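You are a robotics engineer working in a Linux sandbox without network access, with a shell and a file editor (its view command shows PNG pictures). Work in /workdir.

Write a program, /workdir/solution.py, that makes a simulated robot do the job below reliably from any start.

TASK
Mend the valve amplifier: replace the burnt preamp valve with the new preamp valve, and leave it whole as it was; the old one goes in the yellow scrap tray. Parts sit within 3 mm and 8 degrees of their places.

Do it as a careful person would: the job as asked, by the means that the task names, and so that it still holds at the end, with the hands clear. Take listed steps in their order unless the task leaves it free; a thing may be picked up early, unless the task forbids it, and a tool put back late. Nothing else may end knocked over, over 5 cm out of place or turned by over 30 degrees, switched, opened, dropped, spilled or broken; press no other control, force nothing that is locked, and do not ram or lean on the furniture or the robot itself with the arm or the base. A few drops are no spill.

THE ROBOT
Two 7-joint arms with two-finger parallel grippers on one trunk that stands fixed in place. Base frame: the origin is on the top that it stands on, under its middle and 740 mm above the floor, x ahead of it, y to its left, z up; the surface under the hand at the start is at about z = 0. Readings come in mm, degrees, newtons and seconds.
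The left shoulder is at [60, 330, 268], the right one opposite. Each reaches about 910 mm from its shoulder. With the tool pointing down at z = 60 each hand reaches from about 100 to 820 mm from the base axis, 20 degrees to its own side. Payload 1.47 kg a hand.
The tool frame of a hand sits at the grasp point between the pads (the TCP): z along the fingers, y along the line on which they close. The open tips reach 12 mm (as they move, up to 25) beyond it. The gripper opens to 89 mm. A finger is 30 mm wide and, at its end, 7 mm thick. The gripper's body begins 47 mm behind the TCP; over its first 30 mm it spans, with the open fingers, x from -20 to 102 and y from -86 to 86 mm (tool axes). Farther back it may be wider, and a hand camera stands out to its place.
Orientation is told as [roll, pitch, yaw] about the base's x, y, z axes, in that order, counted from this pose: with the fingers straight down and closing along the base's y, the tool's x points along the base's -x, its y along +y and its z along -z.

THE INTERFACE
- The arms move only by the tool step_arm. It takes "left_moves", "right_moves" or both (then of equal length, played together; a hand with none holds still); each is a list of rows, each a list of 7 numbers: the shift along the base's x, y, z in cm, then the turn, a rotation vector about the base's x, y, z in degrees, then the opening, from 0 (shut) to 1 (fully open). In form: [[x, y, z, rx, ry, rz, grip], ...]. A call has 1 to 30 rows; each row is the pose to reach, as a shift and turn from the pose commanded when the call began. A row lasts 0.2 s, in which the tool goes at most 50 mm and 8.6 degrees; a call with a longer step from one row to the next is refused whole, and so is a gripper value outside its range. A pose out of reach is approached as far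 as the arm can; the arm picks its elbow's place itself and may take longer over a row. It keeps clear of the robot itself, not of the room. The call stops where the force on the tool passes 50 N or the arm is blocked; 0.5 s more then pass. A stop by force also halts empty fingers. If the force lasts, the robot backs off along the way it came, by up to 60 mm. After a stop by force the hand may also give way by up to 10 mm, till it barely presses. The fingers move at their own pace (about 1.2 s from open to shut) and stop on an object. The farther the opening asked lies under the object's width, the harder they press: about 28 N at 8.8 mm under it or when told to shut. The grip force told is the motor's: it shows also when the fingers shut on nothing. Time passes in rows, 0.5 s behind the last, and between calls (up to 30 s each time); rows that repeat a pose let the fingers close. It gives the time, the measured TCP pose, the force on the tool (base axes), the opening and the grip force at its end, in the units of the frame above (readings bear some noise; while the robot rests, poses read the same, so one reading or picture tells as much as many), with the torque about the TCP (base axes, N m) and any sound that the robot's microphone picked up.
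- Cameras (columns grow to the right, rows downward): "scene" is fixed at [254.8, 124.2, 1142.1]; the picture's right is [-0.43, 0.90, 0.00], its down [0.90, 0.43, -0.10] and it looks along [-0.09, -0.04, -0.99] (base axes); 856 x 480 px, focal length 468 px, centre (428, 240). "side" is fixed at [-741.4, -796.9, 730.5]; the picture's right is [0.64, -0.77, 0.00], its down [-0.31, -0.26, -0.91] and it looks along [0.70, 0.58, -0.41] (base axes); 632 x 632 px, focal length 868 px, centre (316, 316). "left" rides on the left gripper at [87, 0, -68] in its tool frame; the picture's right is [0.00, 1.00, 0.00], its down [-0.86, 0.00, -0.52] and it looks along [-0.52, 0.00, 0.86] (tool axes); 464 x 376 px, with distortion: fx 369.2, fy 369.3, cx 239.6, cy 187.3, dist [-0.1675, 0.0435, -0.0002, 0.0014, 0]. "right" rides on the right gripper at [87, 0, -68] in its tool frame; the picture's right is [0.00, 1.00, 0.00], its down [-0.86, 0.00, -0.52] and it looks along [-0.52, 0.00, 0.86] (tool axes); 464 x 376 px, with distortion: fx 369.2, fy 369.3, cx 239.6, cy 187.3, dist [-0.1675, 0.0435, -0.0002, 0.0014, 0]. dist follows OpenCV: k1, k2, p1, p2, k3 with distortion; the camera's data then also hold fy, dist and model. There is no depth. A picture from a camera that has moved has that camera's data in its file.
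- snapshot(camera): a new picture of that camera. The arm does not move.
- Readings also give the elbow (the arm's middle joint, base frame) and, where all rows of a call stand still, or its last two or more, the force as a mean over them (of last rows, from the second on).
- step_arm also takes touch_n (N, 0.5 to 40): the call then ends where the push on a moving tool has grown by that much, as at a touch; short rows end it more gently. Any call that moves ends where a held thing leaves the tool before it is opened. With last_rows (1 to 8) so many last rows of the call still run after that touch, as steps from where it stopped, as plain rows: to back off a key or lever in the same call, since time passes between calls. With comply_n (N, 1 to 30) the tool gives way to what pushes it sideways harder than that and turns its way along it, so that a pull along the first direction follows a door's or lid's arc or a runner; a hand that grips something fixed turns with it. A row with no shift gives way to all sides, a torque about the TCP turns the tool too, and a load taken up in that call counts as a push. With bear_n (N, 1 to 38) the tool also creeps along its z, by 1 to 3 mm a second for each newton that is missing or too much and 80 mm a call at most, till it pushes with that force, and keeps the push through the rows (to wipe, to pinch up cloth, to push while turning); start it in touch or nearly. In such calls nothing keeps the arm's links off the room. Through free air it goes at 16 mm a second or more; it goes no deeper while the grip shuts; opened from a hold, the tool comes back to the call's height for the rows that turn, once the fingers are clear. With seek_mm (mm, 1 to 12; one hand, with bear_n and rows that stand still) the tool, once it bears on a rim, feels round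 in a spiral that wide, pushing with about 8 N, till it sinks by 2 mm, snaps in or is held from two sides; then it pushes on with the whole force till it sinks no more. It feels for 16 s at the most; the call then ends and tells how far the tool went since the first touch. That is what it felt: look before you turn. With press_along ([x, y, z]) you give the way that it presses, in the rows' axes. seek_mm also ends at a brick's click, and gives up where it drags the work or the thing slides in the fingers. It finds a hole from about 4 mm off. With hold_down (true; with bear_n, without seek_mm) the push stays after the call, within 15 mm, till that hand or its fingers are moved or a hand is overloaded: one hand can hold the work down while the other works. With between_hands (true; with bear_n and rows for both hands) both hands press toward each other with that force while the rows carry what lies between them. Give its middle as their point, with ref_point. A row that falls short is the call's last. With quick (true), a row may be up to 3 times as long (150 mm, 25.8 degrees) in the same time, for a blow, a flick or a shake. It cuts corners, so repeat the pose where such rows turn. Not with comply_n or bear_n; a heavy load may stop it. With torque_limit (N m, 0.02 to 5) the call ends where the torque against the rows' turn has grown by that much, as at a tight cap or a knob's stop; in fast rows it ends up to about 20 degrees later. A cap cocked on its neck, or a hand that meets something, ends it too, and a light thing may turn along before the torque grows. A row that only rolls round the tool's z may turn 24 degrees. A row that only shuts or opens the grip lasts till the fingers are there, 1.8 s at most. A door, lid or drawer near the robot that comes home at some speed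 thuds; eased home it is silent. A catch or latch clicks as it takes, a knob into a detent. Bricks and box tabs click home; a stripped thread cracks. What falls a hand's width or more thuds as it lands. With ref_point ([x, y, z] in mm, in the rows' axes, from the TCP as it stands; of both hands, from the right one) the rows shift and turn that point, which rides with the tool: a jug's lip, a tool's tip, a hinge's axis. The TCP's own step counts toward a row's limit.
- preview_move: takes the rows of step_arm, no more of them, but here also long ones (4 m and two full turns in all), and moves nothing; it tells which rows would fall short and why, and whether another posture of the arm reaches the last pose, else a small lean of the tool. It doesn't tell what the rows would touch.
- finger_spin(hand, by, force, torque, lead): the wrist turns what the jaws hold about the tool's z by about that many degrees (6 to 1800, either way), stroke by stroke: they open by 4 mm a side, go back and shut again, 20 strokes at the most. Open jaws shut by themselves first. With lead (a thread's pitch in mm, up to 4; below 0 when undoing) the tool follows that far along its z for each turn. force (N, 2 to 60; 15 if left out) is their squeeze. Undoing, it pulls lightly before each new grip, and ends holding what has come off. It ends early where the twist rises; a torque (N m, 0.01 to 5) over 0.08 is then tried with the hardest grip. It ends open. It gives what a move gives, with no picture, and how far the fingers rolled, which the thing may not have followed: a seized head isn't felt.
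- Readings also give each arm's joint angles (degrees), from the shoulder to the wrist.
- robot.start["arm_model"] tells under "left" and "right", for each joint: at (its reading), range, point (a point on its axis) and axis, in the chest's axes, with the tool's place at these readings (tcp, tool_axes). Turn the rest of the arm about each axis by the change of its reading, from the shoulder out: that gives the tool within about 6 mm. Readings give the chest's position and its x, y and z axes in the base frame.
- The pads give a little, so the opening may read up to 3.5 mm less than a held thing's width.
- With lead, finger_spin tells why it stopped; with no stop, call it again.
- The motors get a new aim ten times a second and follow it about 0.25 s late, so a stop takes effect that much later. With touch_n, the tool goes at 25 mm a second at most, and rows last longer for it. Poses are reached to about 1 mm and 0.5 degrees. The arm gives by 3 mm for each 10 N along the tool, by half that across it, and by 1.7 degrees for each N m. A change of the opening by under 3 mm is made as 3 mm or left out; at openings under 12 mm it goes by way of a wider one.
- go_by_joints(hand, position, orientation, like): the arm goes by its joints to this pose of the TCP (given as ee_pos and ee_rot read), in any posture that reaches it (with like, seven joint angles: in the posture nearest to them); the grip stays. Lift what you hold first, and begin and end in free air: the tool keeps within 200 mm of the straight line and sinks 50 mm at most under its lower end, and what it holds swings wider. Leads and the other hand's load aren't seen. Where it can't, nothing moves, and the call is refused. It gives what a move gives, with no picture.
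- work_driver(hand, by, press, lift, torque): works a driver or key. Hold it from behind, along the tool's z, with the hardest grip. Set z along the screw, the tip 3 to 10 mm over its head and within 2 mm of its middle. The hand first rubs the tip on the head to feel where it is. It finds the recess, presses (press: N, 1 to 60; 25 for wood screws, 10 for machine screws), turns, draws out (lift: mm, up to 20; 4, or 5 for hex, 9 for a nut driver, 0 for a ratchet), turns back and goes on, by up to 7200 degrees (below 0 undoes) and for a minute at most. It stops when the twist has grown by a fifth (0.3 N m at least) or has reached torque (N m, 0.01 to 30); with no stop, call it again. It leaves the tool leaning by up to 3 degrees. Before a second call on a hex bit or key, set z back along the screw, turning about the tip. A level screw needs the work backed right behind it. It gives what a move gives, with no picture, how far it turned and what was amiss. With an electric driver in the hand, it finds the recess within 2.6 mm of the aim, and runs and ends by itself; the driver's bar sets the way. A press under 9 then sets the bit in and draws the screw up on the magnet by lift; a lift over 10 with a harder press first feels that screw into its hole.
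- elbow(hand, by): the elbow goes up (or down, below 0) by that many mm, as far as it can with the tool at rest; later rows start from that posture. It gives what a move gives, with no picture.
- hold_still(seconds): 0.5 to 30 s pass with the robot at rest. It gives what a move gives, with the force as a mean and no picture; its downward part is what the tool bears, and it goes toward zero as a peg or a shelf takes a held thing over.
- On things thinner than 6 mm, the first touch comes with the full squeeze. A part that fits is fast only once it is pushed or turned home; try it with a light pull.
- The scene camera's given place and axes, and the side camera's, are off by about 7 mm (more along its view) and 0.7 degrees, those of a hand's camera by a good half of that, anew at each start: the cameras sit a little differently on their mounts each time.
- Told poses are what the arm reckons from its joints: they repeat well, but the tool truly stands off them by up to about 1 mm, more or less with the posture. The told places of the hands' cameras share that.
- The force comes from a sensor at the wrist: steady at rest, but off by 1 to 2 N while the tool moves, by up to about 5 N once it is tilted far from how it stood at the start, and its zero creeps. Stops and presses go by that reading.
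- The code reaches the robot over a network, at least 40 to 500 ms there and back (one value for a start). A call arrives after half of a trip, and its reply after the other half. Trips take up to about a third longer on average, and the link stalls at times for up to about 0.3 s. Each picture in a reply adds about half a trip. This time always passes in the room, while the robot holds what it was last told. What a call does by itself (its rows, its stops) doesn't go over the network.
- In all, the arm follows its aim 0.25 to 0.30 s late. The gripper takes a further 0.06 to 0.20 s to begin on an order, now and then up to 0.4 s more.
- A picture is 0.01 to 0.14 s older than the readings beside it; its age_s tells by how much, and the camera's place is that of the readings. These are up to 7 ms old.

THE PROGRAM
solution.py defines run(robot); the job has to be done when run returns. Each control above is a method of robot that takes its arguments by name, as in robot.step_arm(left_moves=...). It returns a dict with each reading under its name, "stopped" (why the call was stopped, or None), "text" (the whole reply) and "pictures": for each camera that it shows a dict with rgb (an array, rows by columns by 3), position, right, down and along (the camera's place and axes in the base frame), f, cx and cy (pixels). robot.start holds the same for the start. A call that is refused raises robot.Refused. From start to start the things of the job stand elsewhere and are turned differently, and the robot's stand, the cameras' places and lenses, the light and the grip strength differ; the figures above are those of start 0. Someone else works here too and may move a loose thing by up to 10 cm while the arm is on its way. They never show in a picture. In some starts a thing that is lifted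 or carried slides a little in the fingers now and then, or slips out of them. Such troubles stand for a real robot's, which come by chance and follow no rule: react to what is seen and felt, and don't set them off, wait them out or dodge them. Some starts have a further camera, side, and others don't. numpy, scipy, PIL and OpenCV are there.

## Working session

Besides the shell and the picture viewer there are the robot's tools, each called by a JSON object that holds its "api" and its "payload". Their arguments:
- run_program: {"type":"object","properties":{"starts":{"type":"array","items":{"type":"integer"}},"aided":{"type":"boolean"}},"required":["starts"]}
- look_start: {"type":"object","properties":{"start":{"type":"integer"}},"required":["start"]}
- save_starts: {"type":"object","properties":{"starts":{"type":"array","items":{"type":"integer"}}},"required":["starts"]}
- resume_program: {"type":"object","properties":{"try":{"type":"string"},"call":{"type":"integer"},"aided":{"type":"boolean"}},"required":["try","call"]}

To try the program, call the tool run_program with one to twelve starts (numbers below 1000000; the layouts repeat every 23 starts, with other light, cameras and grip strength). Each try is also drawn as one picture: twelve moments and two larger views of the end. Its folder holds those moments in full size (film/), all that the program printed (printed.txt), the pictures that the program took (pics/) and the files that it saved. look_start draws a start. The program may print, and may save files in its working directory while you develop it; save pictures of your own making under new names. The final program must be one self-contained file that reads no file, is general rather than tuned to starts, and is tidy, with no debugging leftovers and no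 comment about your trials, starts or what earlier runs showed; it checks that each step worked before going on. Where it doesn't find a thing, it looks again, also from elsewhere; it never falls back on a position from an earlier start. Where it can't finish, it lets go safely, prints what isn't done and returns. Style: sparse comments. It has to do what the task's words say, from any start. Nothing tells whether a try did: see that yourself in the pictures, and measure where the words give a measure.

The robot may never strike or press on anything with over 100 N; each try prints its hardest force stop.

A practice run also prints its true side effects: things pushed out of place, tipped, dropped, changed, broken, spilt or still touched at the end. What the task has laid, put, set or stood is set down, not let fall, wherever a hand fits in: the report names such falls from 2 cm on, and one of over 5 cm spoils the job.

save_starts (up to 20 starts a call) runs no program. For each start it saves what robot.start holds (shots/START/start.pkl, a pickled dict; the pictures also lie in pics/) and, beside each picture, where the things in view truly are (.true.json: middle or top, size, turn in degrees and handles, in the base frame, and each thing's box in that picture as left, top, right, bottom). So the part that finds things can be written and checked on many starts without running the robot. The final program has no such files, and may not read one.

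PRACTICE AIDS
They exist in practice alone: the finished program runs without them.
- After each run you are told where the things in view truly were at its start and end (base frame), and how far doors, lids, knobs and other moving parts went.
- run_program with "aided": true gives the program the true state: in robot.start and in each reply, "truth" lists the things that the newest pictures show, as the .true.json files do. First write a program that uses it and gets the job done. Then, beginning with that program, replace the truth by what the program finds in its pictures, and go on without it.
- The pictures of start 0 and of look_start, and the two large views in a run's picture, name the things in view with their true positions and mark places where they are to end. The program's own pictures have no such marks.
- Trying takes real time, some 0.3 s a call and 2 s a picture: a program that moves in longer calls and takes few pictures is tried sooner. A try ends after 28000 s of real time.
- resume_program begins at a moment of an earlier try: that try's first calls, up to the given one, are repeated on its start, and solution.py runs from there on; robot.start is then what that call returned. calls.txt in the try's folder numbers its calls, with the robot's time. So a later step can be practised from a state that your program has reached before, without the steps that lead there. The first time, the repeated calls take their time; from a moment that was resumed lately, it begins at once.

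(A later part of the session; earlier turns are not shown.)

{"api": "run_program", "payload": {"starts": [7,10,11,12,13,14], "aided": true}}

```text
start 7: the program ran to its end; ended at 291 s after 177 calls; force stops 0; side effects: none; picture: runs/039_start7/film.png
truly, at the start (base frame, mm): new preamp valve middle [67.0, -219.0, 39.0], turned -20.0 degrees; power valve middle [135.0, 20.0, 100.0], turned -90.0 degrees; rectifier valve middle [135.0, -36.0, 96.0], turned -90.0 degrees; valve shield middle [135.0, 76.0, 89.0], turned -90.0 degrees; valve cage middle [135.0, 20.0, 115.0], turned -90.0 degrees; yellow scrap tray top [265.0, -332.0, 4.0], turned 90.0 degrees; amplifier leaflet middle [456.0, 154.0, 133.0], turned -69.0 degrees; blue mini plug middle [374.0, -222.0, 5.0], turned 90.0 degrees; blue mini plug middle [374.0, -258.0, 5.0], turned 90.0 degrees; blue mini plug middle [374.0, -188.0, 5.0], turned 90.0 degrees; blue mini plug middle [374.0, -292.0, 5.0], turned 90.0 degrees; blue mini plug middle [374.0, -152.0, 5.0], turned 90.0 degrees; valve amplifier middle [158.0, 20.0, 59.0], turned -90.0 degrees; yellow scrap tray middle [265.0, -332.0, 13.0], turned -90.0 degrees; blue mini plug middle [374.0, -328.0, 5.0], turned 90.0 degrees; blue harness lead middle [449.0, -239.0, 2.0]
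truly, at the end (base frame, mm): new preamp valve middle [67.0, -219.0, 39.0], turned -20.0 degrees; power valve middle [135.0, 20.0, 100.0], turned -90.0 degrees; rectifier valve middle [135.0, -36.0, 96.0], turned -90.0 degrees; valve shield middle [135.0, 76.0, 89.0], turned -90.0 degrees; valve cage middle [135.0, 20.0, 115.0], turned -90.0 degrees; yellow scrap tray top [265.0, -332.0, 4.0], turned 90.0 degrees; valve amplifier middle [158.0, 20.0, 59.0], turned -90.0 degrees; spare valve board middle [102.0, -213.0, 11.0], turned -92.0 degrees; amplifier leaflet middle [456.0, 154.0, 133.0], turned -69.0 degrees; blue mini plug middle [374.0, -152.0, 5.0], turned 90.0 degrees; blue mini plug middle [374.0, -188.0, 5.0], turned 90.0 degrees
Trouble: the cage slipped out.
Trouble: the arm was stopped on its way.
The amplifier is mended.

start 10: the program ran to its end; ended at 406 s after 255 calls; force stops 0; side effects: none; picture: runs/039_start10/film.png
truly, at the start (base frame, mm): new preamp valve middle [42.0, -174.0, 27.0], turned 100.0 degrees; power valve middle [135.0, 70.0, 100.0], turned -90.0 degrees; rectifier valve middle [135.0, 14.0, 96.0], turned -90.0 degrees; valve shield middle [135.0, 126.0, 89.0], turned -90.0 degrees; valve cage middle [135.0, 70.0, 115.0], turned -90.0 degrees; yellow scrap tray top [265.0, -282.0, 4.0], turned 90.0 degrees; blue mini plug middle [374.0, -102.0, 5.0], turned 90.0 degrees; blue mini plug middle [374.0, -138.0, 5.0], turned 90.0 degrees; blue mini plug middle [374.0, -172.0, 5.0], turned 90.0 degrees; amplifier leaflet middle [445.0, 136.0, 133.0], turned -90.0 degrees; blue harness lead middle [449.0, -120.0, 2.0]; blue mini plug middle [374.0, -208.0, 5.0], turned 90.0 degrees; blue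 harness lead middle [449.0, -190.0, 2.0]; blue mini plug middle [374.0, -242.0, 5.0], turned 90.0 degrees; blue mini plug middle [374.0, -278.0, 5.0], turned 90.0 degrees; blue harness lead middle [449.0, -260.0, 2.0]
truly, at the end (base frame, mm): new preamp valve middle [42.0, -174.0, 27.0], turned 100.0 degrees; power valve middle [135.0, 70.0, 100.0], turned -90.0 degrees; rectifier valve middle [135.0, 14.0, 96.0], turned -90.0 degrees; valve shield middle [135.0, 126.0, 89.0], turned -90.0 degrees; valve cage middle [201.0, 635.0, 55.0], turned -116.0 degrees; burnt preamp valve middle [135.0, 126.0, 89.0], turned -90.0 degrees; yellow scrap tray top [265.0, -282.0, 4.0], turned 90.0 degrees; red mini plug middle [374.0, 701.0, 5.0], turned 90.0 degrees; red mini plug middle [374.0, 668.0, 5.0], turned 90.0 degrees; red mini plug middle [374.0, 632.0, 5.0], turned 90.0 degrees; red mini plug middle [374.0, 598.0, 5.0], turned 90.0 degrees; red mini plug middle [374.0, 562.0, 5.0], turned 90.0 degrees
Trouble: the cage did not come up.
Trouble: the arm was stopped on its way.
Trouble: the arm was stopped on its way.
Trouble: the cage is out of reach.
Trouble: the cage is out of reach.
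Not done: put the cage back.

start 11: the program ran to its end; ended at 334 s after 180 calls; force stops 0; side effects: none; picture: runs/039_start11/film.png
truly, at the start (base frame, mm): new preamp valve middle [159.0, -254.0, 39.0], turned 90.0 degrees; power valve middle [135.0, 20.0, 100.0], turned -90.0 degrees; rectifier valve middle [135.0, -36.0, 96.0], turned -90.0 degrees; valve shield middle [135.0, 76.0, 89.0], turned -90.0 degrees; valve cage middle [135.0, 20.0, 115.0], turned -90.0 degrees; yellow scrap tray top [265.0, -332.0, 4.0], turned 90.0 degrees; amplifier leaflet middle [451.0, 173.0, 133.0], turned -104.0 degrees; blue mini plug middle [374.0, -222.0, 5.0], turned 90.0 degrees; blue mini plug middle [374.0, -258.0, 5.0], turned 90.0 degrees; blue mini plug middle [374.0, -188.0, 5.0], turned 90.0 degrees; valve amplifier middle [158.0, 20.0, 59.0], turned -90.0 degrees; blue mini plug middle [374.0, -292.0, 5.0], turned 90.0 degrees; blue mini plug middle [374.0, -152.0, 5.0], turned 90.0 degrees; yellow scrap tray middle [265.0, -332.0, 13.0], turned -90.0 degrees; blue mini plug middle [374.0, -328.0, 5.0], turned 90.0 degrees; blue harness lead middle [449.0, -239.0, 2.0]
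truly, at the end (base frame, mm): new preamp valve middle [159.0, -254.0, 39.0], turned 90.0 degrees; power valve middle [135.0, 20.0, 100.0], turned -90.0 degrees; rectifier valve middle [135.0, -36.0, 96.0], turned -90.0 degrees; valve shield middle [135.0, 76.0, 89.0], turned -90.0 degrees; valve cage middle [135.0, 20.0, 115.0], turned -90.0 degrees; yellow scrap tray top [265.0, -332.0, 4.0], turned 90.0 degrees; valve amplifier middle [158.0, 20.0, 59.0], turned -90.0 degrees; spare valve board middle [124.0, -209.0, 11.0], turned -83.0 degrees; amplifier leaflet middle [451.0, 173.0, 133.0], turned -104.0 degrees; blue mini plug middle [374.0, -152.0, 5.0], turned 90.0 degrees; blue mini plug middle [374.0, -188.0, 5.0], turned 90.0 degrees
The amplifier is mended.

start 12: the program ran to its end; ended at 488 s after 281 calls; force stops 0; side effects: none; picture: runs/039_start12/film.png
truly, at the start (base frame, mm): new preamp valve middle [143.0, -159.0, 27.0], turned 72.0 degrees; power valve middle [135.0, 20.0, 100.0], turned -90.0 degrees; rectifier valve middle [135.0, -36.0, 96.0], turned -90.0 degrees; valve shield middle [135.0, 76.0, 89.0], turned -90.0 degrees; valve cage middle [135.0, 20.0, 115.0], turned -90.0 degrees; yellow scrap tray top [265.0, -332.0, 4.0], turned 90.0 degrees; amplifier leaflet middle [447.0, 134.0, 133.0], turned -90.0 degrees; valve amplifier middle [158.0, 20.0, 59.0], turned -90.0 degrees; blue mini plug middle [374.0, -258.0, 5.0], turned 90.0 degrees; blue mini plug middle [374.0, -222.0, 5.0], turned 90.0 degrees; blue mini plug middle [374.0, -292.0, 5.0], turned 90.0 degrees; blue mini plug middle [374.0, -188.0, 5.0], turned 90.0 degrees; yellow scrap tray middle [265.0, -332.0, 13.0], turned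 -90.0 degrees
truly, at the end (base frame, mm): new preamp valve middle [143.0, -159.0, 27.0], turned 72.0 degrees; power valve middle [135.0, 20.0, 100.0], turned -90.0 degrees; rectifier valve middle [135.0, -36.0, 96.0], turned -90.0 degrees; valve shield middle [135.0, 76.0, 89.0], turned -90.0 degrees; valve cage middle [253.0, 571.0, 55.0], turned -109.0 degrees; burnt preamp valve middle [135.0, 76.0, 89.0], turned -90.0 degrees; yellow scrap tray top [265.0, -332.0, 4.0], turned 90.0 degrees; red mini plug middle [374.0, 582.0, 5.0], turned 90.0 degrees; red mini plug middle [374.0, 548.0, 5.0], turned 90.0 degrees; red mini plug middle [374.0, 618.0, 5.0], turned 90.0 degrees; red mini plug middle [374.0, 512.0, 5.0], turned 90.0 degrees; red mini plug middle [374.0, 651.0, 5.0], turned 90.0 degrees; red harness lead middle [449.0, 600.0, 2.0]; red harness lead middle [449.0, 530.0, 2.0]
Trouble: the arm was stopped on its way.
Trouble: the arm was stopped on its way.
Trouble: the arm was stopped on its way.
Trouble: the cage did not come up.
Not done: put the cage back.

start 13: the program ran to its end; ended at 320 s after 193 calls; force stops 0; side effects: none; picture: runs/039_start13/film.png
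truly, at the start (base frame, mm): new preamp valve middle [120.0, -114.0, 39.0], turned -14.0 degrees; power valve middle [135.0, 70.0, 100.0], turned -90.0 degrees; rectifier valve middle [135.0, 14.0, 96.0], turned -90.0 degrees; valve shield middle [135.0, 126.0, 89.0], turned -90.0 degrees; valve cage middle [135.0, 70.0, 115.0], turned -90.0 degrees; yellow scrap tray top [265.0, -282.0, 4.0], turned 90.0 degrees; amplifier leaflet middle [458.0, 160.0, 133.0], turned -72.0 degrees; blue mini plug middle [374.0, -102.0, 5.0], turned 90.0 degrees; blue mini plug middle [374.0, -138.0, 5.0], turned 90.0 degrees; blue mini plug middle [374.0, -172.0, 5.0], turned 90.0 degrees; blue harness lead middle [449.0, -119.0, 2.0]; blue mini plug middle [374.0, -208.0, 5.0], turned 90.0 degrees; blue harness lead middle [449.0, -189.0, 2.0]; blue mini plug middle [374.0, -242.0, 5.0], turned 90.0 degrees; blue mini plug middle [374.0, -278.0, 5.0], turned 90.0 degrees; blue harness lead middle [449.0, -259.0, 2.0]
truly, at the end (base frame, mm): new preamp valve middle [120.0, -114.0, 39.0], turned -14.0 degrees; power valve middle [135.0, 70.0, 100.0], turned -90.0 degrees; rectifier valve middle [135.0, 14.0, 96.0], turned -90.0 degrees; valve shield middle [135.0, 126.0, 89.0], turned -90.0 degrees; valve cage middle [135.0, 70.0, 115.0], turned -90.0 degrees; yellow scrap tray top [265.0, -282.0, 4.0], turned 90.0 degrees; valve amplifier middle [158.0, 70.0, 59.0], turned -90.0 degrees; spare valve board middle [95.0, -155.0, 11.0], turned -86.0 degrees; amplifier leaflet middle [466.0, 153.0, 133.0], turned -73.0 degrees; blue mini plug middle [374.0, -102.0, 5.0], turned 90.0 degrees; blue mini plug middle [374.0, -138.0, 5.0], turned 90.0 degrees
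The amplifier is mended.

start 14: the program ran to its end; ended at 312 s after 195 calls; force stops 0; side effects: none; picture: runs/039_start14/film.png
truly, at the start (base frame, mm): new preamp valve middle [117.0, -235.0, 39.0], turned 1.0 degrees; power valve middle [135.0, 20.0, 100.0], turned -90.0 degrees; rectifier valve middle [135.0, -36.0, 96.0], turned -90.0 degrees; valve shield middle [135.0, 76.0, 89.0], turned -90.0 degrees; valve cage middle [135.0, 20.0, 115.0], turned -90.0 degrees; yellow scrap tray top [265.0, -332.0, 4.0], turned 90.0 degrees; amplifier leaflet middle [447.0, 83.0, 133.0], turned -87.0 degrees; yellow scrap tray middle [265.0, -332.0, 13.0], turned -90.0 degrees; blue mini plug middle [374.0, -258.0, 5.0], turned 90.0 degrees; blue mini plug middle [374.0, -292.0, 5.0], turned 90.0 degrees; blue mini plug middle [374.0, -222.0, 5.0], turned 90.0 degrees; blue mini plug middle [374.0, -188.0, 5.0], turned 90.0 degrees; blue mini plug middle [374.0, -328.0, 5.0], turned 90.0 degrees
truly, at the end (base frame, mm): new preamp valve middle [117.0, -235.0, 39.0], turned 1.0 degrees; power valve middle [135.0, 20.0, 100.0], turned -90.0 degrees; rectifier valve middle [135.0, -36.0, 96.0], turned -90.0 degrees; valve shield middle [135.0, 76.0, 89.0], turned -90.0 degrees; valve cage middle [135.0, 20.0, 115.0], turned -90.0 degrees; yellow scrap tray top [265.0, -332.0, 4.0], turned 90.0 degrees; valve amplifier middle [158.0, 20.0, 59.0], turned -90.0 degrees; spare valve board middle [113.0, -206.0, 11.0], turned -97.0 degrees; amplifier leaflet middle [447.0, 83.0, 133.0], turned -87.0 degrees; blue mini plug middle [374.0, -188.0, 5.0], turned 90.0 degrees
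The amplifier is mended.
```

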